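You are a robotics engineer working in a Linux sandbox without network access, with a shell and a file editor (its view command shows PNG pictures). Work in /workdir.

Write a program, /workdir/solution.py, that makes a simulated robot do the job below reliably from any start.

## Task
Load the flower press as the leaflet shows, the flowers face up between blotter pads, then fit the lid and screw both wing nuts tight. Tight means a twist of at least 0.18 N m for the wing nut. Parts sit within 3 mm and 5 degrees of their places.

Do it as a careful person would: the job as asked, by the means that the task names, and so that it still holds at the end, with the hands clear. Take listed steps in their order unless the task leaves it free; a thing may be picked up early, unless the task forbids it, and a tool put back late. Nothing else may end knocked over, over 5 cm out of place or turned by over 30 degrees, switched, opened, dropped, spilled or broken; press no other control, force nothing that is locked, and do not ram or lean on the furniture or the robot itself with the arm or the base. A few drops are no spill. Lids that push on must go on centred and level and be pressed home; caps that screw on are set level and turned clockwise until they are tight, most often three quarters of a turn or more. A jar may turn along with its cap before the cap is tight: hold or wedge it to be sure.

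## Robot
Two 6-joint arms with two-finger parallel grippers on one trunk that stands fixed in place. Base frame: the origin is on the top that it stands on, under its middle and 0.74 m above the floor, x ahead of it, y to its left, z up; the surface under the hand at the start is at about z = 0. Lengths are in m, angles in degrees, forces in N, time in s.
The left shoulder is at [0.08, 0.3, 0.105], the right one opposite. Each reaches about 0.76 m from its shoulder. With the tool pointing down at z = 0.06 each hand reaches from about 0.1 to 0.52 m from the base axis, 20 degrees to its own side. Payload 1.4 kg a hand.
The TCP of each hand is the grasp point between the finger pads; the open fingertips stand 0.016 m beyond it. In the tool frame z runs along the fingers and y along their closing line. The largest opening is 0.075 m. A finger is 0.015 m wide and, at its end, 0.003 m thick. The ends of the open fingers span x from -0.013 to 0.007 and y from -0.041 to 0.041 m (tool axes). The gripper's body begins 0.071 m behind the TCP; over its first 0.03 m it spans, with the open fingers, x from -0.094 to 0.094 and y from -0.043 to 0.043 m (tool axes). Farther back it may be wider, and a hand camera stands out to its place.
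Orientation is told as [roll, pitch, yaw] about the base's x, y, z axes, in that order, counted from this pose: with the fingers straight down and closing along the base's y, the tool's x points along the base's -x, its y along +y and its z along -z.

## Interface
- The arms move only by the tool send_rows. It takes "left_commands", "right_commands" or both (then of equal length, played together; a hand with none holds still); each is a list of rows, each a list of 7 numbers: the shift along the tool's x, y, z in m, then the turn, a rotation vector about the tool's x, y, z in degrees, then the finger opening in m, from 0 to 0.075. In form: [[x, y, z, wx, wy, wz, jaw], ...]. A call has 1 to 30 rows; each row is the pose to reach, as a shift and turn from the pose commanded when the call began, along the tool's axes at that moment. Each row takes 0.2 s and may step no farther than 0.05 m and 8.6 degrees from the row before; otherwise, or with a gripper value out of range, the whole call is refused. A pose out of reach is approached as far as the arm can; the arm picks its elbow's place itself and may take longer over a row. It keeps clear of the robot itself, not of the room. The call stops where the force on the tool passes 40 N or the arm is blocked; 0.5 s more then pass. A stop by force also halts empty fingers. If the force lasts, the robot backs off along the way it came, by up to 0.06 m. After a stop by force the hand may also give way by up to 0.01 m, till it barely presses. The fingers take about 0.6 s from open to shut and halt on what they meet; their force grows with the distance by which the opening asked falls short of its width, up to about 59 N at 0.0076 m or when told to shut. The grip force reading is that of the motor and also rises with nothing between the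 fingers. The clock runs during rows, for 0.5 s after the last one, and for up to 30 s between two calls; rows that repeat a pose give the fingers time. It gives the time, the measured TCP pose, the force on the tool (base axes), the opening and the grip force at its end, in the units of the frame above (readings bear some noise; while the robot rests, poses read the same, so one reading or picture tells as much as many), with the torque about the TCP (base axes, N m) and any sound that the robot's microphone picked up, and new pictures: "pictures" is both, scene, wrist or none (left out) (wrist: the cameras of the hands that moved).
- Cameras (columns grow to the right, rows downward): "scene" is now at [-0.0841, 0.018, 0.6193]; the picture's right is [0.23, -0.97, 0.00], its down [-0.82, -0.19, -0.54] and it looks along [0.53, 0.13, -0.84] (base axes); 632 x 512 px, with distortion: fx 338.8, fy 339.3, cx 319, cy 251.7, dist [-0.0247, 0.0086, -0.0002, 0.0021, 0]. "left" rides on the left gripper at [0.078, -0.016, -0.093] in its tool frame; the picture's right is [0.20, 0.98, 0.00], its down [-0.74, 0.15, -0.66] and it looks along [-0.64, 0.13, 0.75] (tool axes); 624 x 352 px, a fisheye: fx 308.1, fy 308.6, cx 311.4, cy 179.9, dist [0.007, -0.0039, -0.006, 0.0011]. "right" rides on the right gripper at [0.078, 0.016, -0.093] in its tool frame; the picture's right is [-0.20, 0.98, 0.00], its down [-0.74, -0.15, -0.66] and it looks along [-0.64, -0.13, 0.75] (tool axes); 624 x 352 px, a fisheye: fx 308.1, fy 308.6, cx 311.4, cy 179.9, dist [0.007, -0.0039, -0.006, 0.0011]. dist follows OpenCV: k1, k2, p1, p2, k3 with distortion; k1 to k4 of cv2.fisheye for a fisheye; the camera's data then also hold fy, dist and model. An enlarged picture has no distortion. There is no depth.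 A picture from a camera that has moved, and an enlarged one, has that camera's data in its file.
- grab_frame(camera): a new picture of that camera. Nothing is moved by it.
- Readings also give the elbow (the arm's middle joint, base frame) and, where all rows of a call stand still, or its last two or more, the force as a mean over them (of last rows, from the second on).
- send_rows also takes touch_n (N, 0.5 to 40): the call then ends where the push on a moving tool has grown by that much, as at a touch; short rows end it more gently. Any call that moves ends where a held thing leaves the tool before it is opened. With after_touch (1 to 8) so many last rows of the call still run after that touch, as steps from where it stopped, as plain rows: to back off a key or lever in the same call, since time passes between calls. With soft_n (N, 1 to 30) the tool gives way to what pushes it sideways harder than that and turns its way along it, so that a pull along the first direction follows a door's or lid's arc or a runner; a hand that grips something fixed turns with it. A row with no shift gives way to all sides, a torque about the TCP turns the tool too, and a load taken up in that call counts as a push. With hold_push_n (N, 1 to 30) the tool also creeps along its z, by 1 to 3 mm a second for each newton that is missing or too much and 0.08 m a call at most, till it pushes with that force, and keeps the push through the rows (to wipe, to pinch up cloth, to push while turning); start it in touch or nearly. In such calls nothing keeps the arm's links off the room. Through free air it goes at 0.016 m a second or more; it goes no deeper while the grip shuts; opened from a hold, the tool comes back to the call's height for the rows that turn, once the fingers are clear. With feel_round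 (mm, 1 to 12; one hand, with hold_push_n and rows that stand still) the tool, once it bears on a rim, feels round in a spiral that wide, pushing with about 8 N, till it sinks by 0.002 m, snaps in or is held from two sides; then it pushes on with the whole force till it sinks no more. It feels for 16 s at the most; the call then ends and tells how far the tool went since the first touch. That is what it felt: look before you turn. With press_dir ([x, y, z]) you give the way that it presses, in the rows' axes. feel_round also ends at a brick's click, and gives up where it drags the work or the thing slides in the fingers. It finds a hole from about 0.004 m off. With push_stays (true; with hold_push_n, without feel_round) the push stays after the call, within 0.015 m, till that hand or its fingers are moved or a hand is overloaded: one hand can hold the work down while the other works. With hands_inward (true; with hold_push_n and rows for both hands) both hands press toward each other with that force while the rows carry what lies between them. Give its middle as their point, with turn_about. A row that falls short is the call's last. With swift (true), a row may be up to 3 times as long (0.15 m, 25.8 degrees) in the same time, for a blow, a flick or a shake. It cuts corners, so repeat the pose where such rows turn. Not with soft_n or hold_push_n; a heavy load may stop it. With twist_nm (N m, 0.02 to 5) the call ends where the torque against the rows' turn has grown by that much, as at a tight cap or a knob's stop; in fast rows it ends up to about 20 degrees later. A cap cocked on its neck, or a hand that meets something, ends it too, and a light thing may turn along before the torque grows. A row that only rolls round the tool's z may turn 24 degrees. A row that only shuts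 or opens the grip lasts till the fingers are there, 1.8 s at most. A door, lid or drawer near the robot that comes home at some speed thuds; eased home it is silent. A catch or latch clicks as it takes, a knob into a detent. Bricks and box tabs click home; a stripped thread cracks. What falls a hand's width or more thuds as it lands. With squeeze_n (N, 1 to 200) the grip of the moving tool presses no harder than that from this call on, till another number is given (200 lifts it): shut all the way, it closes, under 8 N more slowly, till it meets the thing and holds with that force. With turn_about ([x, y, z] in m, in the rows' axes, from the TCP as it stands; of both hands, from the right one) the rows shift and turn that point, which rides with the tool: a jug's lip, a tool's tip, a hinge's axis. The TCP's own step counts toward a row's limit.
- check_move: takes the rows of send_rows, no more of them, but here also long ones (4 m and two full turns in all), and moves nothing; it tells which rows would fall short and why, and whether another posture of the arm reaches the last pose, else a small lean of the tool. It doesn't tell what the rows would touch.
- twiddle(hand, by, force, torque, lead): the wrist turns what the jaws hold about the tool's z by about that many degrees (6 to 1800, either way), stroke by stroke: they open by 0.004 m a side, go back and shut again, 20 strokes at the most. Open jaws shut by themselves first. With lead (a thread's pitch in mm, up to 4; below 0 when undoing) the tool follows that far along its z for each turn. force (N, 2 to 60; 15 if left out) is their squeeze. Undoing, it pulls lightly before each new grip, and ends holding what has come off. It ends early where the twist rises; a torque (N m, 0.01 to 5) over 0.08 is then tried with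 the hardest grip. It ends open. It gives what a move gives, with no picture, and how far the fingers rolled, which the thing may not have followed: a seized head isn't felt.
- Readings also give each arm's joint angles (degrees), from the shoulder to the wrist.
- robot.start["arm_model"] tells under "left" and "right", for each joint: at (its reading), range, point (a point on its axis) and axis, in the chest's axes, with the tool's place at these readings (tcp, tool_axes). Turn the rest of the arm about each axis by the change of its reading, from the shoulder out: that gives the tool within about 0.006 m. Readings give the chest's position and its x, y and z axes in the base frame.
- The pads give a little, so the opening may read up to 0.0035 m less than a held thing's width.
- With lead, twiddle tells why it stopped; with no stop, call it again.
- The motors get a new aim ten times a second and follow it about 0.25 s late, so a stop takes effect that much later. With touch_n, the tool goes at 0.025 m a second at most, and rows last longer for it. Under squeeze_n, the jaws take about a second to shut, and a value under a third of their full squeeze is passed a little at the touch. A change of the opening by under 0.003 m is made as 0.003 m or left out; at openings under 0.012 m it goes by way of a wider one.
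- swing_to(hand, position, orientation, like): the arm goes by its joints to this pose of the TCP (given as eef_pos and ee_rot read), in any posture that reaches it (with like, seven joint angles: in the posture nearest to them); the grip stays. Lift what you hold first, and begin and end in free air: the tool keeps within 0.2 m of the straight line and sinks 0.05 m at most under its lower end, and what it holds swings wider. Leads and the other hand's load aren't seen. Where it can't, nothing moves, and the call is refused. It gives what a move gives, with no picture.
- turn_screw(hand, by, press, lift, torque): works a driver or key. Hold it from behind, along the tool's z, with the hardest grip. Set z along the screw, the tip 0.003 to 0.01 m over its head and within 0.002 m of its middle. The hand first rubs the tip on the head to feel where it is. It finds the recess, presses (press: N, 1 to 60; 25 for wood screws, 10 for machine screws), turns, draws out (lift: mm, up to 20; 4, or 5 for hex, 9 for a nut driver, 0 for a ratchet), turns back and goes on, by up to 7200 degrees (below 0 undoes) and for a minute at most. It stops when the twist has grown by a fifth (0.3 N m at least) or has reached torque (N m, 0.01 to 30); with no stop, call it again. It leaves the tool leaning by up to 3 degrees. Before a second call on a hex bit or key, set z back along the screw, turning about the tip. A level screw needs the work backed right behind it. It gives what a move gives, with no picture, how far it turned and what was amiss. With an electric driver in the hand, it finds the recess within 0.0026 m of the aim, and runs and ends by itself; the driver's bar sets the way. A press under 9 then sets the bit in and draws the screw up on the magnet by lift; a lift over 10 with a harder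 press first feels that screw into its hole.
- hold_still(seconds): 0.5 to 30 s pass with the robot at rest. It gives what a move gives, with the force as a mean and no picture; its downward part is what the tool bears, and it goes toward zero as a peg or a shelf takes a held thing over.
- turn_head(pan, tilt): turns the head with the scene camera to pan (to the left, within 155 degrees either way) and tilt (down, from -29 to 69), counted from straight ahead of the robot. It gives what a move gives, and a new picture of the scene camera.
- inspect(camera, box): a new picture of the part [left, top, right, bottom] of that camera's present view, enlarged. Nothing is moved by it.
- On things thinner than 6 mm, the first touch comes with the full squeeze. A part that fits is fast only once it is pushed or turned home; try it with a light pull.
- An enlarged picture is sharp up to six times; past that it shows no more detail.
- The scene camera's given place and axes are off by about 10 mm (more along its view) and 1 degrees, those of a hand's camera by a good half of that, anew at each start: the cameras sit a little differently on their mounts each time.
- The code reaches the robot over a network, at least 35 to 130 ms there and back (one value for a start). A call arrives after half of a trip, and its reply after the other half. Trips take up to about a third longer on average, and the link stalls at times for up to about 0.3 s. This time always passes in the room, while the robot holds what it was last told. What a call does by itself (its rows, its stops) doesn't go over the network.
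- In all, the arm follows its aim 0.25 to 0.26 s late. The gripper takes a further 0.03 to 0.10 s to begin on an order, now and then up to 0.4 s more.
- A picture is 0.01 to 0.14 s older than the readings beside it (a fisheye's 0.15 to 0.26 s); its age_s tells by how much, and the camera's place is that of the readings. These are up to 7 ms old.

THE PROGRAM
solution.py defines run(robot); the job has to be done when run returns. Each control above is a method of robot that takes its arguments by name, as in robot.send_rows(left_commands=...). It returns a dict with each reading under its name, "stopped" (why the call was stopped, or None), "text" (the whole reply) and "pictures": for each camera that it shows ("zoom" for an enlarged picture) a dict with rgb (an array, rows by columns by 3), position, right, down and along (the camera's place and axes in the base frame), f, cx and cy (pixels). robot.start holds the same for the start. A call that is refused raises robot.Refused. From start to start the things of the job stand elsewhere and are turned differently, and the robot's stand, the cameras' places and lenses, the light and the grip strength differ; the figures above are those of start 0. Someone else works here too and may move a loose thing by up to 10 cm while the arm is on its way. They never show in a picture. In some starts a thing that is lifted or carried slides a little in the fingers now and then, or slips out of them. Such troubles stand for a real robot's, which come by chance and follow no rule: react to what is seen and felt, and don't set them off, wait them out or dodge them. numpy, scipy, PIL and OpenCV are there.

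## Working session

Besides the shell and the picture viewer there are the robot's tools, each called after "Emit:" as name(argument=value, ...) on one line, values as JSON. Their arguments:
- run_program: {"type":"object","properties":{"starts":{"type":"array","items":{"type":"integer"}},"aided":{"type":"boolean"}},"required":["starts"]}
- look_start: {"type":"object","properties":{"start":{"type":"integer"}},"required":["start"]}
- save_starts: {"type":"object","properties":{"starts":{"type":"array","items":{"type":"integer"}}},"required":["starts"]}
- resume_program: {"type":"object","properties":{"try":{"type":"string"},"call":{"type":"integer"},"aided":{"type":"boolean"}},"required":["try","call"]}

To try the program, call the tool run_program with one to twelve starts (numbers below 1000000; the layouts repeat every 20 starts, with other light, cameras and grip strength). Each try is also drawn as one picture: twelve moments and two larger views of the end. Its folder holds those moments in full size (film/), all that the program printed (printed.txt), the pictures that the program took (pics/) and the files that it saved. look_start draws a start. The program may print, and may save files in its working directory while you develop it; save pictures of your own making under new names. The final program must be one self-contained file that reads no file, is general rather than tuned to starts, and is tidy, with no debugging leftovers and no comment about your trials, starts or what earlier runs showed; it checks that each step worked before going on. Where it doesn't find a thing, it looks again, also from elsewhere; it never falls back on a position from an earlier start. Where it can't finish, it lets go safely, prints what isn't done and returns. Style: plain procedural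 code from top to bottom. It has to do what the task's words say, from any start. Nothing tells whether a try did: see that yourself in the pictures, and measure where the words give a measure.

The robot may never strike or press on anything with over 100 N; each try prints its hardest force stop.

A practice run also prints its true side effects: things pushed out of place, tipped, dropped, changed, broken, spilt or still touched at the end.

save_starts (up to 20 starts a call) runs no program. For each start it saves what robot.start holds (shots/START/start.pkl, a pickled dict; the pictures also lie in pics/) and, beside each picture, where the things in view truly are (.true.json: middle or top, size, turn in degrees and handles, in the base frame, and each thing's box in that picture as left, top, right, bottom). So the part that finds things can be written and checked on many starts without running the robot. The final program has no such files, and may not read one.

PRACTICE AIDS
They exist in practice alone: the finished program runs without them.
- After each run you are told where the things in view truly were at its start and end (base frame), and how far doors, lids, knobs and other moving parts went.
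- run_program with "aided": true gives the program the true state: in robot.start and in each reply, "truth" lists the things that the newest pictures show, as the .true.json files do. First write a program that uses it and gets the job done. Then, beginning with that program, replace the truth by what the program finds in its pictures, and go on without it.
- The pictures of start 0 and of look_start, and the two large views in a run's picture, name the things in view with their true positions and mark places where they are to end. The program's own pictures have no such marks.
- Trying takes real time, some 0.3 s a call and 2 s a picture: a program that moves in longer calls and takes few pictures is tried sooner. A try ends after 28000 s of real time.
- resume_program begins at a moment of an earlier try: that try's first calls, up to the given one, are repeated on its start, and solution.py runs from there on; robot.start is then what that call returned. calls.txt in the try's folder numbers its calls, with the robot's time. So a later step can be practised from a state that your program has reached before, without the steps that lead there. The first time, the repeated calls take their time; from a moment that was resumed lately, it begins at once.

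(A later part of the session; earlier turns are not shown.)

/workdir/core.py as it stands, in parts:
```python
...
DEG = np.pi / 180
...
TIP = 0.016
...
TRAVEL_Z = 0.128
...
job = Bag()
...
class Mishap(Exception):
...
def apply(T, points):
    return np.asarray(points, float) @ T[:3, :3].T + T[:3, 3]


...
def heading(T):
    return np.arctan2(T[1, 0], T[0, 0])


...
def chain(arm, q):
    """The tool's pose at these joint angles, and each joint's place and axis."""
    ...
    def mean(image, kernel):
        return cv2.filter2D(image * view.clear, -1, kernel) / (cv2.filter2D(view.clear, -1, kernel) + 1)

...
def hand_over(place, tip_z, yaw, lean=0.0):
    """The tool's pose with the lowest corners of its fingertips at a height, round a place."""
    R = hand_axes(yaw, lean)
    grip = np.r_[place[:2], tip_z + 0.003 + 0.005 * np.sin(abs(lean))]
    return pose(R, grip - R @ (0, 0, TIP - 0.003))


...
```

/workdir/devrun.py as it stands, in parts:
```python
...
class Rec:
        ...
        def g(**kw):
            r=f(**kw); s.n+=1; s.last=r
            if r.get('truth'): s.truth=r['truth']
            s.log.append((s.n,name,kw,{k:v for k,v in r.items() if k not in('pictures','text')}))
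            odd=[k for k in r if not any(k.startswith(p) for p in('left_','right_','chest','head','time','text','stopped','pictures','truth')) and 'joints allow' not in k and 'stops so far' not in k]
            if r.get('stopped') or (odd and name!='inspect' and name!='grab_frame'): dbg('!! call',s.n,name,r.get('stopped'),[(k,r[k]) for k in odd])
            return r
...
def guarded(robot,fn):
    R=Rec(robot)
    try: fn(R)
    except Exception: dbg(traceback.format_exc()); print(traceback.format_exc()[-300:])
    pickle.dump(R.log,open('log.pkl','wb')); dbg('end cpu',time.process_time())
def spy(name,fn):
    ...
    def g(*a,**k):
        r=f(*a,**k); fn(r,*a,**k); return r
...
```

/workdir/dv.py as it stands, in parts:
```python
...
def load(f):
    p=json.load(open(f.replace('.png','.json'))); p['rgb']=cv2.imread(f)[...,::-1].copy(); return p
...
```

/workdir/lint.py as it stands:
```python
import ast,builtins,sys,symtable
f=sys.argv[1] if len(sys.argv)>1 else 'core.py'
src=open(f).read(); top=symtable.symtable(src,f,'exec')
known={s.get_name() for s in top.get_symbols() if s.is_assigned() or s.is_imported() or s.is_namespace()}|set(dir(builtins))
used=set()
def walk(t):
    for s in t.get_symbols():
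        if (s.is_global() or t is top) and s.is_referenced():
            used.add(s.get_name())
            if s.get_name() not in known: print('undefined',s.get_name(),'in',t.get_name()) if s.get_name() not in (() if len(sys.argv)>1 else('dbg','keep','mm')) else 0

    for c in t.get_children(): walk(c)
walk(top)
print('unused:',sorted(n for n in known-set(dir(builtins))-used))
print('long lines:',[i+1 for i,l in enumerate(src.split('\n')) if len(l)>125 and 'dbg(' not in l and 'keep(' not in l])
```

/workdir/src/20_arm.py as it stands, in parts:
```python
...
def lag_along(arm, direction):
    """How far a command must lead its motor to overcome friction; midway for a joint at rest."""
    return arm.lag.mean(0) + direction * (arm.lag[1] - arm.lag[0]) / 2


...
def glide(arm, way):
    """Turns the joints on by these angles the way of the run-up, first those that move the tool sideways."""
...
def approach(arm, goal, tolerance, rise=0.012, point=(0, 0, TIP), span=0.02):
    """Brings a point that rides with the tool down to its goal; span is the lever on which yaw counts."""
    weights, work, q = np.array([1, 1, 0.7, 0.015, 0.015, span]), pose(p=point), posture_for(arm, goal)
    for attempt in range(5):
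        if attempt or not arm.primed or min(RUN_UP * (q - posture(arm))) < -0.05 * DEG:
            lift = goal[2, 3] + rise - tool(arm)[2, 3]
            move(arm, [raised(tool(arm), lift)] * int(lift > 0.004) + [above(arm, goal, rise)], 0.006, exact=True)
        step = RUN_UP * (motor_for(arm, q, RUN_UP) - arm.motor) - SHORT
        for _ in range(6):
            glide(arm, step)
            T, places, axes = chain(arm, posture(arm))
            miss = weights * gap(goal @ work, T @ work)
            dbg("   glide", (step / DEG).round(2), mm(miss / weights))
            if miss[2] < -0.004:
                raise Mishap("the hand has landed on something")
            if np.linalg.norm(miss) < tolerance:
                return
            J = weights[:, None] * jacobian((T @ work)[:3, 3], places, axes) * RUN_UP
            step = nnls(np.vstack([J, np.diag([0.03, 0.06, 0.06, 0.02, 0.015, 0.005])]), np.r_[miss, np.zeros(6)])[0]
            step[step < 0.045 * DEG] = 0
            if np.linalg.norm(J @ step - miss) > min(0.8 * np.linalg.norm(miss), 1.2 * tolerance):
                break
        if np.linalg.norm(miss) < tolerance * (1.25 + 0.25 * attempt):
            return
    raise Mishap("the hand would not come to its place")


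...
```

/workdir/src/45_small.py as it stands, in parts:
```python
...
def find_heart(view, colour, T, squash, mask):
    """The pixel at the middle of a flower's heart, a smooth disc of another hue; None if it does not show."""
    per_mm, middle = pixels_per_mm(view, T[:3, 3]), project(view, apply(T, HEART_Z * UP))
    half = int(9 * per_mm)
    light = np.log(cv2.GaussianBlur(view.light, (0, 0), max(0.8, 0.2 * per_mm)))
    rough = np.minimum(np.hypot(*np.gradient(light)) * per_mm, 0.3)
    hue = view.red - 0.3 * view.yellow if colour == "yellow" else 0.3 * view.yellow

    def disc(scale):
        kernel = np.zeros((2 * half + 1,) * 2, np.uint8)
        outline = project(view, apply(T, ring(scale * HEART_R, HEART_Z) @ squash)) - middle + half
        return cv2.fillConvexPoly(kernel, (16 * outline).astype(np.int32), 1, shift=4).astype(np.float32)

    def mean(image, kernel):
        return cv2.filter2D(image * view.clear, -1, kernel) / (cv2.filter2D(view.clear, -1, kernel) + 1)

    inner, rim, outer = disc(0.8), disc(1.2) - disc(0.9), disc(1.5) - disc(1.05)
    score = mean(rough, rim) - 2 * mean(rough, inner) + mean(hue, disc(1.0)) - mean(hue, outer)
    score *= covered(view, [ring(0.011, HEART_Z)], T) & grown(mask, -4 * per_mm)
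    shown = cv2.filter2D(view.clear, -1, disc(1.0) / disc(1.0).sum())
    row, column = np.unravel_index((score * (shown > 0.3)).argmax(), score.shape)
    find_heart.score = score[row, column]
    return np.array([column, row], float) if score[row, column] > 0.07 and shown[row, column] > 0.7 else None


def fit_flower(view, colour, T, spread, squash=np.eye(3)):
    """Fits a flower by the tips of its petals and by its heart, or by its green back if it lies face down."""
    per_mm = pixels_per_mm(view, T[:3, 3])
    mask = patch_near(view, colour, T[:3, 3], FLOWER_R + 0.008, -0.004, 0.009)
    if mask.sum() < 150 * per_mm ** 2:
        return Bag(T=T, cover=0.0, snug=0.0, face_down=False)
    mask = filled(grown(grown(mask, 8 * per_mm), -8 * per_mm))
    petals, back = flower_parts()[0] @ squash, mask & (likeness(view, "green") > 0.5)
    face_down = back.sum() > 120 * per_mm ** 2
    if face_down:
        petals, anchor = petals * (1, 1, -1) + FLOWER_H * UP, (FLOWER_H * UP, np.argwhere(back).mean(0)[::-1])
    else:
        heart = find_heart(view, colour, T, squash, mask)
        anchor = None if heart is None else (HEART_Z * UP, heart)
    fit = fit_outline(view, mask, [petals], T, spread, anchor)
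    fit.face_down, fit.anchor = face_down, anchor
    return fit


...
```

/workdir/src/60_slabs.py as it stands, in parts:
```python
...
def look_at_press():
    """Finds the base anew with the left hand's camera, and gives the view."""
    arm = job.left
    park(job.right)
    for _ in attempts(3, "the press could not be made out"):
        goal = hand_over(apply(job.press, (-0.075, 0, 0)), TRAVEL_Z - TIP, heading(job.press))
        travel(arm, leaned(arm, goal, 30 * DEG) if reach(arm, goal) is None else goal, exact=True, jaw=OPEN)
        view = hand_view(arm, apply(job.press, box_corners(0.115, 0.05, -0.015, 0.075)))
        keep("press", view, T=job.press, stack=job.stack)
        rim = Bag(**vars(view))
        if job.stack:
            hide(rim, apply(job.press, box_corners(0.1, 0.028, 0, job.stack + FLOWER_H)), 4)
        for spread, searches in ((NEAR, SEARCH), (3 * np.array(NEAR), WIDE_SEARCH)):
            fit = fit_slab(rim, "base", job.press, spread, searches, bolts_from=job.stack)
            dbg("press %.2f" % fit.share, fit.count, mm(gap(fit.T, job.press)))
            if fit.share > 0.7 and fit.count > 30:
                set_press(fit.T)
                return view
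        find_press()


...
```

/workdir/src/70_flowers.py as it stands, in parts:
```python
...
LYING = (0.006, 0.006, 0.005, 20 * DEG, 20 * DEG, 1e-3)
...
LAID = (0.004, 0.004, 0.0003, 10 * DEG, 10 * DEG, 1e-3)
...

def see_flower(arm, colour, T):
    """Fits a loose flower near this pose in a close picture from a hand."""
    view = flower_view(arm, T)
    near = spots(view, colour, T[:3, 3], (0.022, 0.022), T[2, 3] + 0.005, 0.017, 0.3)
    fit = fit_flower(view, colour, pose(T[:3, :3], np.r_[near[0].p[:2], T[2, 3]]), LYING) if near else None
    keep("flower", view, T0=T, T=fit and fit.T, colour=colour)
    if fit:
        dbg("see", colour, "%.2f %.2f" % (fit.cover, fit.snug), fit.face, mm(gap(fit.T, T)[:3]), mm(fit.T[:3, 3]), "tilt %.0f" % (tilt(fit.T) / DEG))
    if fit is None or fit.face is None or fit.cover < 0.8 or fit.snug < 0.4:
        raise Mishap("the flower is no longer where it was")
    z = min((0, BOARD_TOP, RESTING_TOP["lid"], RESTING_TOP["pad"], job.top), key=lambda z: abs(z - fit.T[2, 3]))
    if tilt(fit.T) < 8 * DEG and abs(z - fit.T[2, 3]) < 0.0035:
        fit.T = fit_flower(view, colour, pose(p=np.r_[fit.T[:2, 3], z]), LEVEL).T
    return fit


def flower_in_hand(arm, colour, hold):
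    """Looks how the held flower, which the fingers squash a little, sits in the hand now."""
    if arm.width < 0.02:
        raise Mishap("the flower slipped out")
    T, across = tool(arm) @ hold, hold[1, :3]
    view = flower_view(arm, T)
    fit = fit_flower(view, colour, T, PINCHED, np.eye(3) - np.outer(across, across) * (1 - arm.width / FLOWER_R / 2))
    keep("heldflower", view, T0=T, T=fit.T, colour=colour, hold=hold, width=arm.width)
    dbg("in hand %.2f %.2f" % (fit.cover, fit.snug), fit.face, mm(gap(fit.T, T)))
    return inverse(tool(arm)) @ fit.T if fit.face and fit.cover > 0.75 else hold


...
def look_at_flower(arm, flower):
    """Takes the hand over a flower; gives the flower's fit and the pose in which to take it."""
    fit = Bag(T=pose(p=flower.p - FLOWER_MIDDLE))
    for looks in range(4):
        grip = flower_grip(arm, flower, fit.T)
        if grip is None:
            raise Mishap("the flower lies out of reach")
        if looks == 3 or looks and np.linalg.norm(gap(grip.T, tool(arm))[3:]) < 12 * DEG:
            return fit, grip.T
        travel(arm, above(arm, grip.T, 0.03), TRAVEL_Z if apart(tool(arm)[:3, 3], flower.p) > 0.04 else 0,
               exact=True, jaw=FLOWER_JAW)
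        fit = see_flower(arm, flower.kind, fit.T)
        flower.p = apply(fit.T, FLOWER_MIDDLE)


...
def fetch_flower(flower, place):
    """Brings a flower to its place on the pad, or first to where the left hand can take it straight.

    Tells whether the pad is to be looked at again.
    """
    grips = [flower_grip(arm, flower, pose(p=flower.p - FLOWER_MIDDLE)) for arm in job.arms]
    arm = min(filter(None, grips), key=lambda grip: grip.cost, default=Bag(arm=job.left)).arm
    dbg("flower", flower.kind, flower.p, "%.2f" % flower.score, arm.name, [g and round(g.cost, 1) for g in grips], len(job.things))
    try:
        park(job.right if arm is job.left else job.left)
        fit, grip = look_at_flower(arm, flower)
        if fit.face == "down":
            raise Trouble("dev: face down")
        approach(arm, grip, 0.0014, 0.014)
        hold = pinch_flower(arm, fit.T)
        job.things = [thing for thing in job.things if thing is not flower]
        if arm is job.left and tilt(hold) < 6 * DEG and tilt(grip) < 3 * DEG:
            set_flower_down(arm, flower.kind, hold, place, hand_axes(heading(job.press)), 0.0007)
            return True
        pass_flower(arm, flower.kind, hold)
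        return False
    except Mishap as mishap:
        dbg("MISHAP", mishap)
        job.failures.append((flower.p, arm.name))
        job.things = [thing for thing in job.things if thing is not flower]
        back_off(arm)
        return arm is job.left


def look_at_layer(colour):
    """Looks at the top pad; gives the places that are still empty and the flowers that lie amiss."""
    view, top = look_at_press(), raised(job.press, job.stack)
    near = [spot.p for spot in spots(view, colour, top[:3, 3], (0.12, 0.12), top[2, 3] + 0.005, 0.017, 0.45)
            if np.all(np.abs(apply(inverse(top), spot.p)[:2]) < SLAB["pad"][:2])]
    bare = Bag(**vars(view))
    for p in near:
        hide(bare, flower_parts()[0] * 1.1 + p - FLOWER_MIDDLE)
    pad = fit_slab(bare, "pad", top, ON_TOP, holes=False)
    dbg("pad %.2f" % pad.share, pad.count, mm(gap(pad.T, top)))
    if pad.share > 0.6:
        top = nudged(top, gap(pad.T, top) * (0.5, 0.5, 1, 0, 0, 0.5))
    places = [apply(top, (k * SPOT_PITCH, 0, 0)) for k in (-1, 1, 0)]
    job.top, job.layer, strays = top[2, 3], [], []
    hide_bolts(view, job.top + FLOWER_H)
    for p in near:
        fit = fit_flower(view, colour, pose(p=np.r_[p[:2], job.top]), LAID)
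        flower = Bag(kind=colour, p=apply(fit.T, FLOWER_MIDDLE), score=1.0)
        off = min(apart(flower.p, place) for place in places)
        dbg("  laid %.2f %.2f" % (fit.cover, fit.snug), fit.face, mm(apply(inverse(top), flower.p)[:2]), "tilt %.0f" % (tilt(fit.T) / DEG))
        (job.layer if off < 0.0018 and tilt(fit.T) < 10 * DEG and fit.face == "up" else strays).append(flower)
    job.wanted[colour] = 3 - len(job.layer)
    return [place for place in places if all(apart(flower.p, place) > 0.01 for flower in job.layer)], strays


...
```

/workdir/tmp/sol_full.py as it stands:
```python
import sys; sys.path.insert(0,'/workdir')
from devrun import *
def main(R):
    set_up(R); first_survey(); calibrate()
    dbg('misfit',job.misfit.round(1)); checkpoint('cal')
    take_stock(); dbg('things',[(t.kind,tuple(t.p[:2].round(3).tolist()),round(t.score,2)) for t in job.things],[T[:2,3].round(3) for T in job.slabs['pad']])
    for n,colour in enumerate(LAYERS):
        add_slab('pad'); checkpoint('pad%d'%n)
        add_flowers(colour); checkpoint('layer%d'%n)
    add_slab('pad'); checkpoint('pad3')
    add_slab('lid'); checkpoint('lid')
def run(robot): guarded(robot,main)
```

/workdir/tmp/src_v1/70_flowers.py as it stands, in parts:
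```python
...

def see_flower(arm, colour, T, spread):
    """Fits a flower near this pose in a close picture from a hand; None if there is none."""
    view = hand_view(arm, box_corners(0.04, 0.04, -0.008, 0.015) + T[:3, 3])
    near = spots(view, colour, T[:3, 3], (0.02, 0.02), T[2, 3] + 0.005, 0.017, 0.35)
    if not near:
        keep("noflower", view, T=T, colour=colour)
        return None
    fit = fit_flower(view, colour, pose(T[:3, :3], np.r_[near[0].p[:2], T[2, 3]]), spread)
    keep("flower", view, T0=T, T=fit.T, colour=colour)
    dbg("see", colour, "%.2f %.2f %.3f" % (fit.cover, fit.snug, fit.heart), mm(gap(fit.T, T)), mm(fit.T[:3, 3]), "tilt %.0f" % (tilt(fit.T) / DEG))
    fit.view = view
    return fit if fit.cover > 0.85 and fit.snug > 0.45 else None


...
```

View /workdir/tmp/a.png

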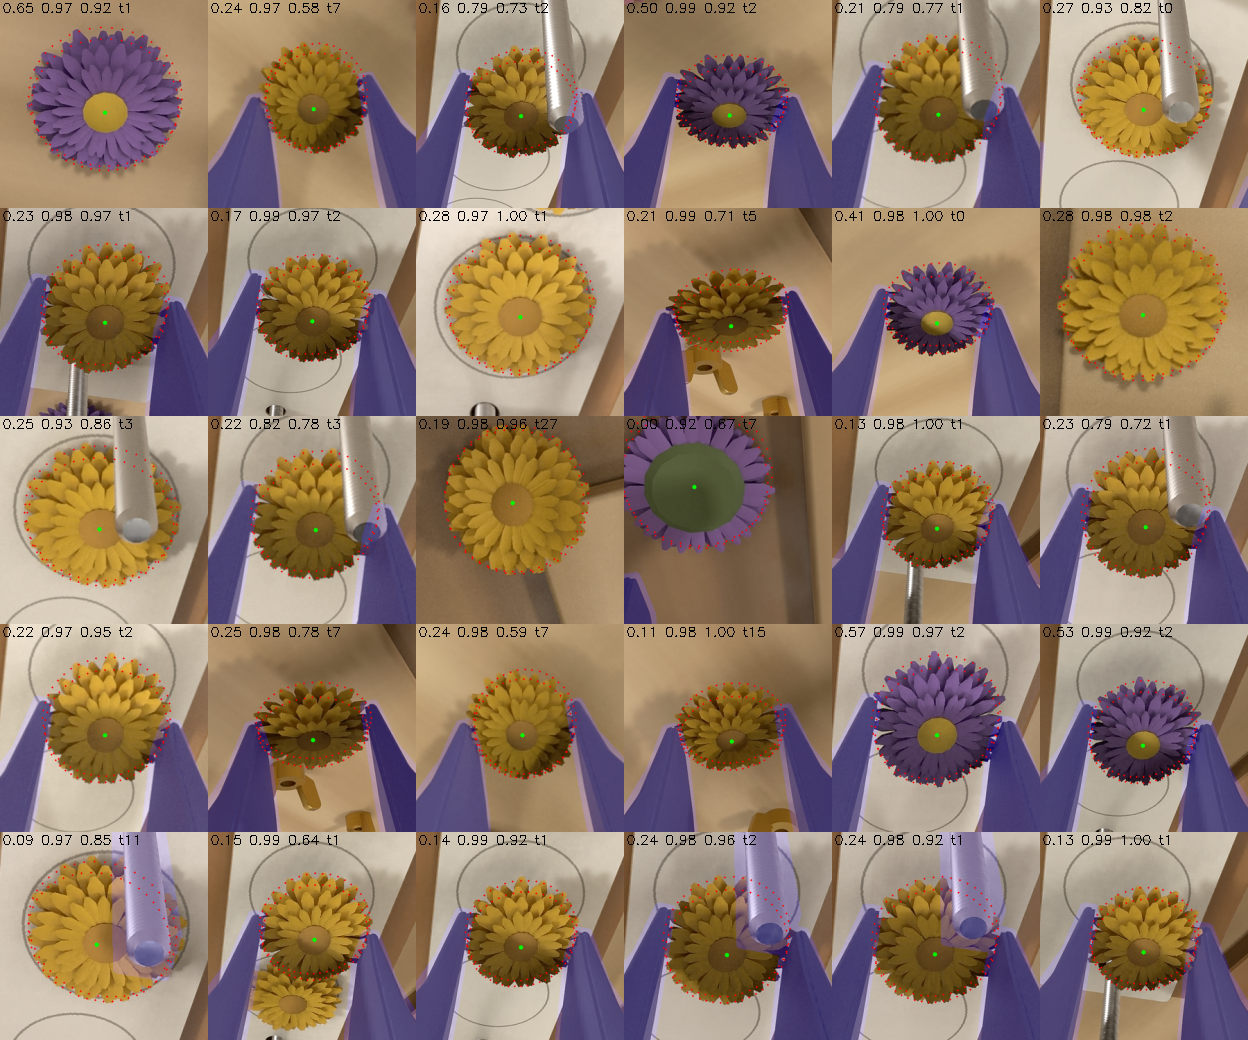

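```bash
cd /workdir && python3 - <<'E'
p='src/45_small.py'; s=open(p).read()
s=s.replace("    find_heart.score = score[row, column]\n","").replace("shown[row, column] > 0.7","shown[row, column] > 0.85").replace("fit.face_down, fit.anchor = face_down, anchor","fit.face_down, fit.anchored = face_down, anchor is not None")
s=s.replace("return Bag(T=T, cover=0.0, snug=0.0, face_down=False)","return Bag(T=T, cover=0.0, snug=0.0, face_down=False, anchored=False)")
open(p,'w').write(s)
p='src/70_flowers.py'; s=open(p).read()
s=s.replace("def see_flower(arm, colour, T):","def see_flower(arm, colour, T, spread):").replace("T[2, 3]]), LYING) if near","T[2, 3]]), spread) if near")
s=s.replace("fit.face, mm","fit.face_down, fit.anchored, mm")
s=s.replace("if fit is None or fit.face is None or fit.cover < 0.8 or fit.snug < 0.4:","if fit is None or fit.cover < 0.8 or fit.snug < (0.4 if fit.anchored else 0.6):")
s=s.replace("if fit.face and fit.cover > 0.75 else hold","if fit.cover > 0.75 and fit.snug > (0.3 if fit.anchored else 0.6) else hold")
s=s.replace("fit = see_flower(arm, flower.kind, fit.T)","fit = see_flower(arm, flower.kind, fit.T, LAID if flower.p[2] > job.top else LYING)")
s=s.replace('if fit.face == "down":','if fit.face_down:').replace('and fit.face == "up" else','and not fit.face_down else')
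s=s.replace('''    arm = min(filter(None, grips)''','''    grips = grips[:1] if flower.p[2] > job.top and grips[0] else grips
    arm = min(filter(None, grips)''')
s=s.replace("[g and round(g.cost, 1) for g in grips]","[g and round(float(g.cost), 1) for g in grips]")
open(p,'w').write(s)
p='src/60_slabs.py'; s=open(p).read()
s=s.replace("goal = hand_over(apply(job.press, (-0.075, 0, 0)), TRAVEL_Z - TIP, heading(job.press))","goal = hand_over(apply(job.press, (-0.073, -0.02, 0)), TRAVEL_Z - TIP, heading(job.press) + 11 * DEG)")
open(p,'w').write(s)
p='src/20_arm.py'; s=open(p).read()
s=s.replace('''        for _ in range(6):
            glide(arm, step)''','''        for glides in range(6):
            glide(arm, step)''').replace("if miss[2] < -0.004:","if miss[2] < (-0.003 if glides else -0.007):")
open(p,'w').write(s)
E
cat >> devrun.py <<'E'
LAGS=[]
_ll=core.learn_lag
def ll(arm,motor,direction,rate):
    LAGS.append((arm.name,rate,arm.motor.copy(),np.array(direction,float),lag_along(arm,direction)+motor-arm.motor,motor-arm.motor)); _ll(arm,motor,direction,rate)
core.learn_lag=ll
E
sed -i "s/pickle.dump(R.log,open('log.pkl','wb'));/pickle.dump(R.log,open('log.pkl','wb')); pickle.dump(LAGS,open('lags.pkl','wb'));/" devrun.py; ./build.sh; python3 lint.py; cp tmp/sol_full.py solution.py
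```

```text
unused: ['add_slab', 'calibrate', 'first_survey', 'fit_nut', 'set_up', 'take_stock']
long lines: [1235]
```

Emit:
run_program(starts=[0,4,6])

```text
start 0: the program ran to its end; ended at 954 s after 377 calls; force stops 0; side effects: none; picture: runs/016_start0/film.png
truly, at the start (base frame, m): press base middle [0.327, 0.12, 0.052], turned -90.0 degrees; blotter pad middle [0.191, 0.36, 0.019], turned -90.0 degrees; yellow chrysanthemum head middle [0.218, -0.026, 0.013], turned 138.0 degrees; yellow chrysanthemum head middle [0.493, -0.238, 0.008], turned -89.0 degrees; yellow chrysanthemum head middle [0.149, 0.006, 0.011], turned -134.0 degrees; blotter pad middle [0.275, 0.36, 0.019], turned -90.0 degrees; purple aster head middle [0.377, -0.24, 0.009], turned 158.0 degrees; purple aster head middle [0.335, -0.025, 0.013], turned -74.0 degrees; purple aster head middle [0.478, -0.151, 0.013], turned -167.0 degrees; blotter pad middle [0.359, 0.36, 0.019], turned -90.0 degrees; pink daisy head middle [0.385, -0.174, 0.013], turned -83.0 degrees; pink daisy head middle [0.322, -0.117, 0.013], turned 149.0 degrees; pink daisy head middle [0.418, -0.074, 0.013], turned 89.0 degrees; blotter pad middle [0.443, 0.36, 0.019], turned -90.0 degrees; press lid middle [0.439, 0.12, 0.014], turned -90.0 degrees; wing nut middle [0.219, 0.153, 0.017], turned -133.0 degrees
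truly, at the end (base frame, m): press base middle [0.327, 0.12, 0.052], turned -90.0 degrees; blotter pad middle [0.328, 0.12, 0.071], turned 90.0 degrees; blotter pad middle [0.328, 0.12, 0.057], turned -90.0 degrees; purple aster head middle [0.327, 0.168, 0.049], turned -18.0 degrees; purple aster head middle [0.328, 0.073, 0.049], turned -88.0 degrees; blotter pad middle [0.327, 0.119, 0.042], turned -90.0 degrees; pink daisy head middle [0.328, 0.072, 0.064], turned 85.0 degrees; blotter pad middle [0.328, 0.119, 0.027], turned -90.0 degrees; press lid middle [0.327, 0.12, 0.08], turned -90.0 degrees; wing nut middle [0.219, 0.153, 0.017], turned -133.0 degrees; wing nut middle [0.217, 0.07, 0.017], turned -70.0 degrees; yellow t-shirt middle [0.279, -0.373, 0.032], its own corners (two of the hem, then the upper outer ends) [[0.275, -0.294, 0.001], [0.283, -0.366, 0.001], [0.181, -0.422, 0.001], [0.356, -0.318, 0.001]], the middle of its top edge [0.257, -0.457, 0.005], 20% lying open; press board middle [0.317, 0.12, 0.008], turned -90.0 degrees; press leaflet middle [0.592, 0.12, 0.133], turned -90.0 degrees

start 4: the program ran to its end; ended at 1109 s after 450 calls; force stops 0; side effects: none; picture: runs/016_start4/film.png
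truly, at the start (base frame, m): press base middle [0.327, 0.12, 0.052], turned -90.0 degrees; blotter pad middle [0.191, 0.36, 0.019], turned -90.0 degrees; yellow chrysanthemum head middle [0.233, 0.011, 0.013], turned 111.0 degrees; yellow chrysanthemum head middle [0.483, -0.236, 0.01], turned 53.0 degrees; yellow chrysanthemum head middle [0.222, -0.244, 0.008], turned 94.0 degrees; blotter pad middle [0.275, 0.36, 0.019], turned -90.0 degrees; purple aster head middle [0.382, -0.122, 0.013], turned -84.0 degrees; purple aster head middle [0.331, -0.051, 0.013], turned 22.0 degrees; purple aster head middle [0.462, -0.129, 0.013], turned -89.0 degrees; blotter pad middle [0.359, 0.36, 0.019], turned -90.0 degrees; pink daisy head middle [0.406, -0.199, 0.013], turned 93.0 degrees; pink daisy head middle [0.159, -0.02, 0.013], turned -77.0 degrees; pink daisy head middle [0.402, -0.049, 0.013], turned -164.0 degrees; blotter pad middle [0.443, 0.36, 0.019], turned -90.0 degrees; press lid middle [0.424, 0.115, 0.014], turned 83.0 degrees; wing nut middle [0.217, 0.17, 0.017], turned -110.0 degrees
truly, at the end (base frame, m): press base middle [0.329, 0.121, 0.052], turned -89.0 degrees; blotter pad middle [0.33, 0.121, 0.071], turned 92.0 degrees; yellow chrysanthemum head middle [0.328, 0.168, 0.034], turned 84.0 degrees; blotter pad middle [0.33, 0.119, 0.057], turned -89.0 degrees; purple aster head middle [0.331, 0.072, 0.049], turned -75.0 degrees; purple aster head middle [0.329, 0.167, 0.049], turned -14.0 degrees; purple aster head middle [0.33, 0.121, 0.049], turned -134.0 degrees; blotter pad middle [0.33, 0.12, 0.042], turned -88.0 degrees; pink daisy head middle [0.331, 0.072, 0.064], turned -43.0 degrees; blotter pad middle [0.329, 0.12, 0.027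], turned -89.0 degrees; press lid middle [0.329, 0.121, 0.08], turned -89.0 degrees; wing nut middle [0.217, 0.17, 0.017], turned -110.0 degrees; wing nut middle [0.229, 0.075, 0.017], turned -59.0 degrees; yellow t-shirt middle [0.28, -0.372, 0.031], its own corners (two of the hem, then the upper outer ends) [[0.274, -0.294, 0.001], [0.283, -0.366, 0.001], [0.181, -0.422, 0.001], [0.356, -0.318, 0.001]], the middle of its top edge [0.257, -0.457, 0.005], 20% lying open; press board middle [0.317, 0.12, 0.008], turned -90.0 degrees; press leaflet middle [0.592, 0.12, 0.133], turned -90.0 degrees

start 6: the program ran to its end; ended at 968 s after 418 calls; force stops 0; side effects: none; picture: runs/016_start6/film.png
truly, at the start (base frame, m): press base middle [0.372, 0.141, 0.052], turned 110.0 degrees; blotter pad middle [0.241, 0.41, 0.019], turned -90.0 degrees; yellow chrysanthemum head middle [0.498, -0.06, 0.013], turned -3.0 degrees; yellow chrysanthemum head middle [0.396, -0.136, 0.013], turned -145.0 degrees; yellow chrysanthemum head middle [0.295, -0.127, 0.013], turned 176.0 degrees; blotter pad middle [0.325, 0.41, 0.019], turned -90.0 degrees; purple aster head middle [0.278, -0.056, 0.013], turned -88.0 degrees; purple aster head middle [0.382, -0.035, 0.013], turned -108.0 degrees; purple aster head middle [0.492, -0.186, 0.01], turned 24.0 degrees; blotter pad middle [0.409, 0.41, 0.019], turned -90.0 degrees; pink daisy head middle [0.221, 0.024, 0.013], turned -87.0 degrees; pink daisy head middle [0.27, -0.187, 0.01], turned 85.0 degrees; pink daisy head middle [0.44, -0.04, 0.013], turned -101.0 degrees; blotter pad middle [0.493, 0.41, 0.019], turned -90.0 degrees; press lid middle [0.489, 0.17, 0.014], turned -90.0 degrees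; wing nut middle [0.267, 0.22, 0.017], turned -110.0 degrees
truly, at the end (base frame, m): press base middle [0.372, 0.142, 0.052], turned 110.0 degrees; blotter pad middle [0.373, 0.142, 0.071], turned -69.0 degrees; yellow chrysanthemum head middle [0.389, 0.096, 0.034], turned 39.0 degrees; blotter pad middle [0.373, 0.141, 0.057], turned -70.0 degrees; purple aster head middle [0.388, 0.096, 0.049], turned -27.0 degrees; blotter pad middle [0.371, 0.141, 0.042], turned -70.0 degrees; pink daisy head middle [0.389, 0.097, 0.064], turned -171.0 degrees; blotter pad middle [0.372, 0.142, 0.027], turned -70.0 degrees; press lid middle [0.373, 0.141, 0.08], turned -70.0 degrees; wing nut middle [0.267, 0.22, 0.017], turned -110.0 degrees; wing nut middle [0.267, 0.12, 0.017], turned -70.0 degrees; yellow t-shirt middle [0.33, -0.323, 0.032], its own corners (two of the hem, then the upper outer ends) [[0.325, -0.244, 0.001], [0.333, -0.316, 0.001], [0.231, -0.372, 0.001], [0.406, -0.268, 0.001]], the middle of its top edge [0.307, -0.407, 0.005], 20% lying open; press board middle [0.367, 0.17, 0.008], turned -90.0 degrees; press leaflet middle [0.642, 0.17, 0.133], turned -90.0 degrees
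```

```bash
cd /workdir; for s in 0 4 6; do echo "== $s"; grep "MISHAP\|!!\|MISSED\|CHECKPOINT\|on top\|Trace" runs/016_start$s/dbg.txt | cut -c1-140 | grep -v "CHECKPOINT \(pad\|layer\)"; echo "flowers fetched: $(grep -c '] flower ' runs/016_start$s/dbg.txt) glides: $(grep -c glide runs/016_start$s/dbg.txt) low: $(grep -c 'low way' runs/016_start$s/dbg.txt) held: $(grep -c 'in hand' runs/016_start$s/dbg.txt)"; grep -B3 "CHECKPOINT layer" runs/016_start$s/dbg.txt | grep laid | sed 's/.*\[\(.*\)\] tilt/\1/' | tr '\n' '|'; echo; done
```

```text
== 0
[38 107s] CHECKPOINT cal
[64 146s] on top pad 0.98 174 [ 0.34 -1.44  1.07  0.04  0.13 -0.26]
[82 182s] MISHAP the flower is no longer where it was
[120 264s] !! call 120 send_rows stopped in row 16 (right hand): the held thing left the tool; the commanded pose is now the measured one []
[120 264s] MISHAP stopped in row 16 (right hand): the held thing left the tool; the commanded pose is now the measured one
[156 340s] on top pad 0.98 175 [-0.   -0.85  0.97 -0.1   0.25 -0.16]
[244 877s] on top pad 0.99 176 [ 0.39 -0.51  0.6  -0.03  0.27 -0.1 ]
[358 2661s] on top pad 0.99 177 [ 1.21 -0.57  0.26 -0.2   0.16 -0.1 ]
[377 2915s] on top lid 0.94 183 [-0.57  0.6   1.03  0.06  0.09  0.1 ]
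[377 2915s] CHECKPOINT lid
flowers fetched: 17 glides: 83 low: 16 held: 16
49.7   0.42 3|-47.21   0.5  4|-0.08  0.44 3|-47.21   0.12 2|48.34  0.59 1|0.76 0.16 1|-48.7    0.55 4|49.43  0.86 3|0.61 0.43 2|
== 4
[37 112s] CHECKPOINT cal
[63 251s] on top pad 0.97 173 [-0.17 -0.63  1.8  -0.23  0.21 -0.04]
[86 304s] !! call 86 send_rows stopped in row 14 (right hand): the held thing left the tool; the commanded pose is now the measured one []
[86 304s] MISHAP stopped in row 14 (right hand): the held thing left the tool; the commanded pose is now the measured one
[98 326s] !! call 98 send_rows stopped in row 13 (left hand): the held thing left the tool; the commanded pose is now the measured one []
[98 326s] MISHAP stopped in row 13 (left hand): the held thing left the tool; the commanded pose is now the measured one
[121 395s] MISHAP the flower is no longer where it was
[142 453s] !! call 142 send_rows stopped in row 5 (left hand): the held thing left the tool; the commanded pose is now the measured one []
[142 453s] MISHAP stopped in row 5 (left hand): the held thing left the tool; the commanded pose is now the measured one
[215 606s] on top pad 0.98 175 [ 0.19 -0.93  1.35 -0.15  0.36  0.29]
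[313 810s] on top pad 0.99 177 [ 0.47 -1.04  0.9  -0.21  0.36  0.01]
[364 923s] !! call 364 send_rows stopped in row 13 (left hand): the held thing left the tool; the commanded pose is now the measured one []
[364 923s] MISHAP stopped in row 13 (left hand): the held thing left the tool; the commanded pose is now the measured one
[431 1082s] on top pad 0.99 177 [ 0.29  0.45  0.66 -0.33  0.15  0.27]
[450 1125s] on top lid 0.99 193 [-0.55  1.43  0.88 -0.21  0.2   0.13]
[450 1125s] CHECKPOINT lid
flowers fetched: 22 glides: 108 low: 19 held: 17
49.48 -0.25 5|-0.73 -0.15 3|-47.66  -0.1  4|49.65  0.19 2|-46.64   0.16 2|-0.65  0.44 3|-49.07   0.18 4| 1.39 -0.8  4|49.15  0.52 4|
== 6
[33 103s] CHECKPOINT cal
[62 147s] on top pad 0.98 174 [-0.49  0.26  0.92 -0.02  0.08  0.04]
[78 179s] MISHAP the flower is no longer where it was
[119 273s] MISHAP the flower is no longer where it was
[167 359s] on top pad 0.98 174 [-1.64 -0.65  0.78 -0.03  0.1  -0.07]
[266 549s] on top pad 0.98 175 [ 0.69 -0.96  0.63 -0.11  0.12 -0.2 ]
[356 744s] MISSED
[357 745s] MISHAP the left hand cannot reach [0.378 0.141 0.125]
[364 760s] on top pad 0.33 58 [-3.94  3.13  2.74 -0.81 -0.59 -0.29]
[401 814s] on top pad 0.99 176 [ 0.88 -0.14  0.52 -0.12  0.13  0.  ]
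[418 846s] on top lid 0.93 180 [-0.3   0.26  1.2   0.17  0.25  0.14]
[418 846s] CHECKPOINT lid
flowers fetched: 17 glides: 110 low: 13 held: 15
49.32 -0.14 2|-48.67   0.91 2| 0.85 -0.29 3|49.37 -0.24 1|-47.21   0.32 3|0.54 0.49 1|-46.96   0.25 3|48.23  0.62 2|0.1 0.9 3|
```

View /workdir/runs/016_start0/film.png

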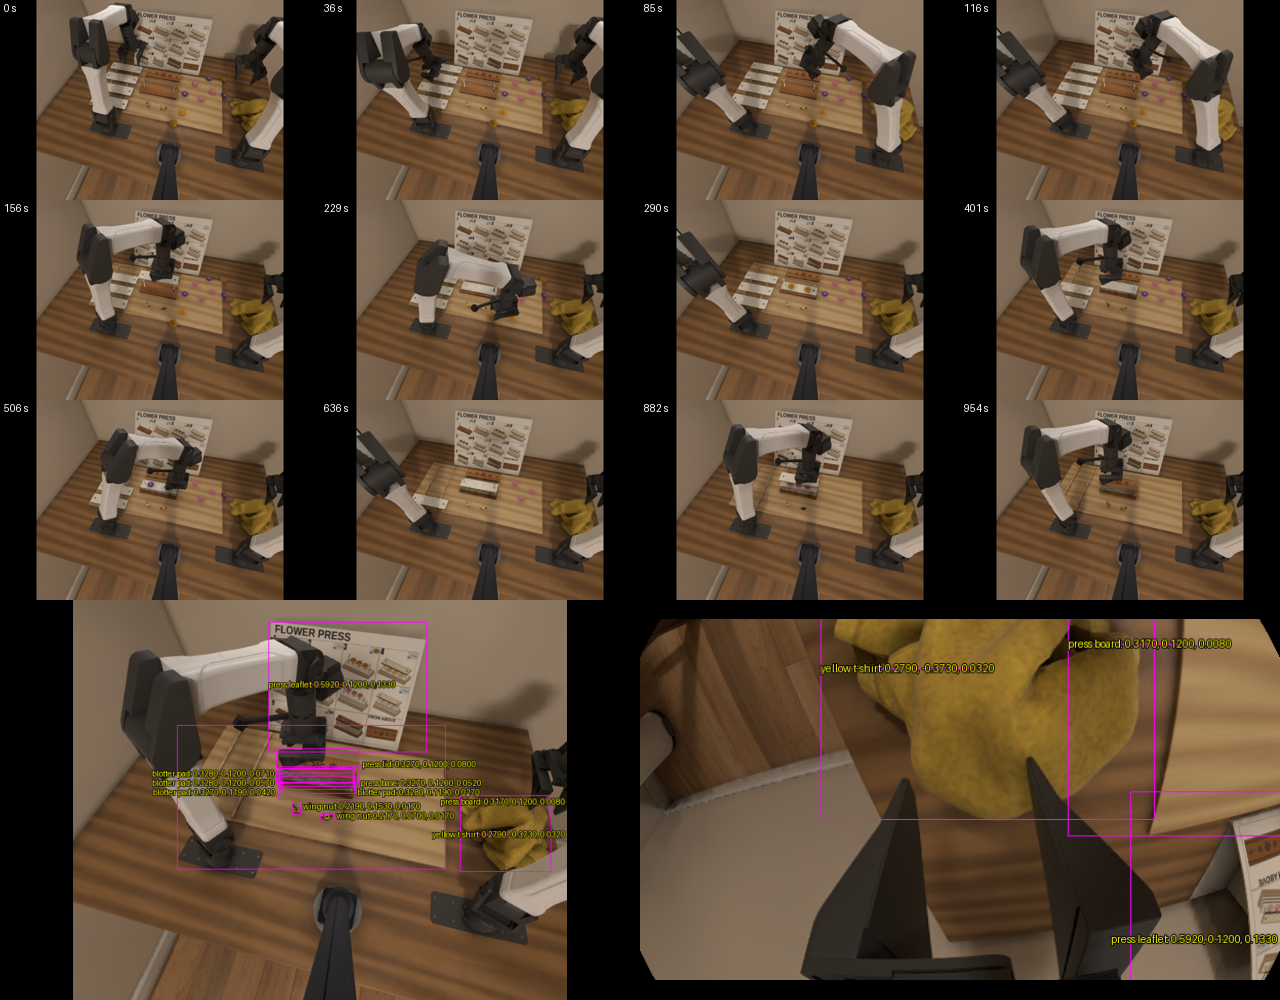

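```bash
cd /workdir
awk -F'[][ ]' '$2>=345 && $2<=401' runs/016_start6/dbg.txt | grep -v "laid\|\] pad\|\] press" | cut -c1-150; python3 - <<'E'
from devrun import *
for s in (0,4,6):
    L=pickle.load(open('runs/016_start%d/lags.pkl'%s,'rb')); n,st=pickle.load(open('runs/016_start%d/ck_lid.pkl'%s,'rb'))
    for name in('left','right'):
        arm=st[name]
        for rate in(.6,.4):
            S=[l for l in L if l[0]==name and l[1]==rate][3:]
            lag=np.array([l[4] for l in S])/DEG; miss=np.array([l[5] for l in S])/DEG; d=np.array([l[3] for l in S])
            out=[]
            lever=np.array([[np.cross(ax[1:5],apply(T,(-.02,0,-.06))-pl[1:5])@-UP for T,pl,ax in [chain(arm.model,l[2])]][0] for l in S])
            for j in range(6):
                k=d[:,j]!=0; X=np.c_[np.ones(k.sum()),lever[k][:,[0,0,1,2,3,2][j]]]; c=np.linalg.lstsq(X,lag[k,j],rcond=None)[0]
                out.append('%.2f/%.2f/%.2f(%.1f)'%(miss[k,j].std(),lag[k,j].std(),(lag[k,j]-X@c).std(),c[1]))
            print(s,name[0],rate,len(S),' '.join(out), lag[:,1].mean().round(2))
E
```

```text
[345 722s]    glide [0.67 1.81 6.64 9.13 0.77 0.81] [ 0.05 -0.66  0.04 -0.08 -0.09  0.13]
[346 724s] width 0.0553 21.3
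[348 730s] held pad 0.87 142 1 [ 0.19 -0.26  0.15 -0.05 -0.08 -0.16]
[349 733s]    glide [0.55 0.89 2.49 2.36 0.84 0.93] [ 0.06  0.16 -2.11  0.36  0.24  0.08]
[350 734s]    glide [0.   0.24 0.15 0.14 0.06 0.08] [-0.27 -0.59 -0.67  0.08  0.45 -0.11]
[351 736s]    glide [0.1  0.08 0.   0.   0.   0.  ] [ 0.36  0.95 -0.65  0.08  0.45  0.15]
[352 737s]    glide [0.   0.1  0.06 0.   0.34 0.14] [ 0.24 -0.09  0.81 -0.33  0.41  0.04]
[353 739s]    glide [0.22 0.   0.   0.05 0.52 0.26] [-0.35 -0.19  0.62 -0.66  0.66 -0.02]
[354 740s]    glide [0.16 0.   0.   0.   0.25 0.19] [-0.19 -0.22  0.44 -0.96  0.83 -0.01]
[355 743s] first [-0.65 -0.08 -1.44 -0.95  0.86 -0.01]
[356 744s] held pad 0.81 132 1 [-0.1   0.18 -0.27 -5.   -1.77 -0.16]
[356 744s] MISSED
[357 745s] MISHAP the left hand cannot reach [0.378 0.141 0.125]
[364 760s] on top pad 0.33 58 [-3.94  3.13  2.74 -0.81 -0.59 -0.29]
[373 771s] grip cost 0.0 [ 0.02 -0.    8.5 ] tilt 0 yaw -90
[376 776s] take pad 0.94 157 [ 0.28 -0.61  0.67 -0.11 -0.15 -0.07]
[376 776s] grip cost 0.0 [-0.   -0.02  8.5 ] tilt 0 yaw -90
[377 778s]    glide [1.07 1.93 6.55 8.91 0.67 1.25] [-1.03 -0.29 -0.97  0.17 -0.03 -0.32]
[378 779s]    glide [0.14 0.09 0.17 0.   0.17 0.  ] [ 1.05  0.29  1.03  0.05 -0.61 -0.09]
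[379 780s]    glide [0.5  0.   0.   0.23 0.54 0.41] [-0.79 -0.28  0.75 -0.42 -0.42 -0.05]
[380 781s] width 0.0553 23.4
[382 787s] held pad 0.88 142 1 [ 0.81  0.49 -0.28 -0.05 -0.07  0.04]
[383 789s]    glide [0.83 1.13 2.67 2.36 0.72 1.15] [ 0.09  0.12 -2.41  0.32  0.18  0.12]
[384 791s]    glide [0.   0.27 0.18 0.18 0.06 0.12] [-0.11  0.28  0.63  0.16  0.02  0.11]
[385 792s]    glide [0.19 0.   0.   0.   0.52 0.35] [ 0.31  1.14  0.29 -0.28  0.38  0.02]
[386 793s]    glide [0.   0.   0.   0.   0.38 0.05] [-0.56  0.32  0.09 -0.61  0.63 -0.13]
[387 794s]    glide [0.1  0.   0.11 0.   0.21 0.  ] [-0.41  0.56  0.03 -0.86  0.76  0.06]
[388 795s]    glide [0.  0.  0.1 0.  0.1 0.1] [-0.62  0.3  -0.04 -0.97  0.84 -0.05]
[390 800s]    glide [0.57 0.87 1.46 1.75 0.64 0.78] [ 0.02  0.59 -1.15  0.09 -0.1   0.11]
[391 801s]    glide [0.   0.13 0.1  0.   0.18 0.11] [ 0.84 -0.11 -0.43 -0.06 -0.25  0.1 ]
[392 802s]    glide [0.   0.05 0.   0.21 0.13 0.1 ] [ 0.23  0.03  0.71 -0.28 -0.23 -0.  ]
[393 803s]    glide [0.21 0.   0.   0.   0.53 0.22] [ 1.04  0.7   0.59 -0.77  0.01 -0.  ]
[394 805s]    glide [0.   0.   0.   0.11 0.42 0.  ] [ 0.22 -0.32  0.02 -1.09  0.32  0.01]
[395 807s] first [-0.25 -0.21  0.52 -1.09  0.32  0.01]
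[396 808s] held pad 0.82 133 5 [ 0.   -0.01  0.01 -0.01  0.09 -0.02]
[397 810s] down [-0.96  0.03 -1.34 -1.05  0.29  0.  ]
[401 814s] on top pad 0.99 176 [ 0.88 -0.14  0.52 -0.12  0.13  0.  ]
[401 814s] CHECKPOINT pad3
[401 814s] grip cost 0.3 [10.   0.   6.5] tilt 0 yaw -91
0 l 0.6 65 0.13/0.12/0.12(-0.9) 0.36/0.31/0.19(5.2) 0.26/0.28/0.28(0.5) 0.18/0.16/0.16(1.5) 0.15/0.30/0.28(-7.4) 0.17/0.17/0.16(-3.7) 1.22
0 l 0.4 65 0.12/0.17/0.14(-1.8) 0.20/0.27/0.16(4.6) 0.22/0.26/0.22(-11.6) 0.17/0.18/0.18(3.2) 0.13/0.20/0.19(-4.6) 0.16/0.21/0.21(5.2) 1.01
0 r 0.6 21 0.11/0.11/0.11(0.5) 0.33/0.27/0.21(3.1) 0.43/0.34/0.34(0.5) 0.32/0.27/0.26(-1.4) 0.16/0.14/0.13(-1.0) 0.20/0.17/0.13(-3.2) 1.51
0 r 0.4 10 0.05/0.05/0.05(0.3) 0.19/0.22/0.12(4.3) 0.18/0.14/0.13(-4.6) 0.16/0.11/0.11(2.9) 0.08/0.07/0.07(0.1) 0.09/0.09/0.07(-11.2) 1.57
4 l 0.6 75 0.11/0.12/0.12(0.2) 0.30/0.24/0.21(2.3) 0.29/0.25/0.24(2.1) 0.23/0.20/0.20(-3.3) 0.16/0.13/0.13(0.4) 0.17/0.18/0.17(-3.6) 1.32
4 l 0.4 86 0.11/0.11/0.10(-0.6) 0.19/0.20/0.18(1.8) 0.24/0.25/0.25(-3.3) 0.19/0.17/0.17(0.2) 0.15/0.17/0.16(4.3) 0.15/0.14/0.13(2.0) 0.85
4 r 0.6 21 0.19/0.41/0.40(0.9) 0.45/0.36/0.24(3.1) 0.55/0.57/0.54(5.0) 0.31/0.43/0.38(-6.2) 0.27/0.23/0.23(-1.5) 0.22/0.31/0.22(-6.5) 1.02
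4 r 0.4 14 0.12/0.19/0.10(-4.0) 0.26/0.23/0.22(1.9) 0.39/0.47/0.46(8.3) 0.25/0.34/0.25(-19.0) 0.14/0.23/0.23(0.4) 0.12/0.12/0.11(-7.7) 0.7
6 l 0.6 68 0.10/0.10/0.10(-0.3) 0.28/0.24/0.21(2.2) 0.25/0.23/0.23(4.5) 0.17/0.17/0.17(-0.8) 0.14/0.12/0.11(-4.8) 0.15/0.16/0.15(-4.2) 1.34
6 l 0.4 90 0.09/0.09/0.08(-0.7) 0.23/0.25/0.20(2.9) 0.25/0.23/0.23(2.5) 0.16/0.14/0.14(-0.9) 0.12/0.11/0.11(1.4) 0.14/0.13/0.13(1.3) 0.89
6 r 0.6 24 0.10/0.09/0.09(-0.1) 0.26/0.26/0.22(2.2) 0.42/0.39/0.38(0.7) 0.25/0.22/0.22(-0.6) 0.15/0.12/0.11(1.2) 0.13/0.14/0.12(-1.9) 1.42
6 r 0.4 13 0.04/0.05/0.05(0.0) 0.20/0.21/0.12(3.2) 0.15/0.17/0.13(-8.7) 0.29/0.19/0.19(-1.4) 0.08/0.07/0.07(0.0) 0.11/0.09/0.08(4.3) 1.36
```

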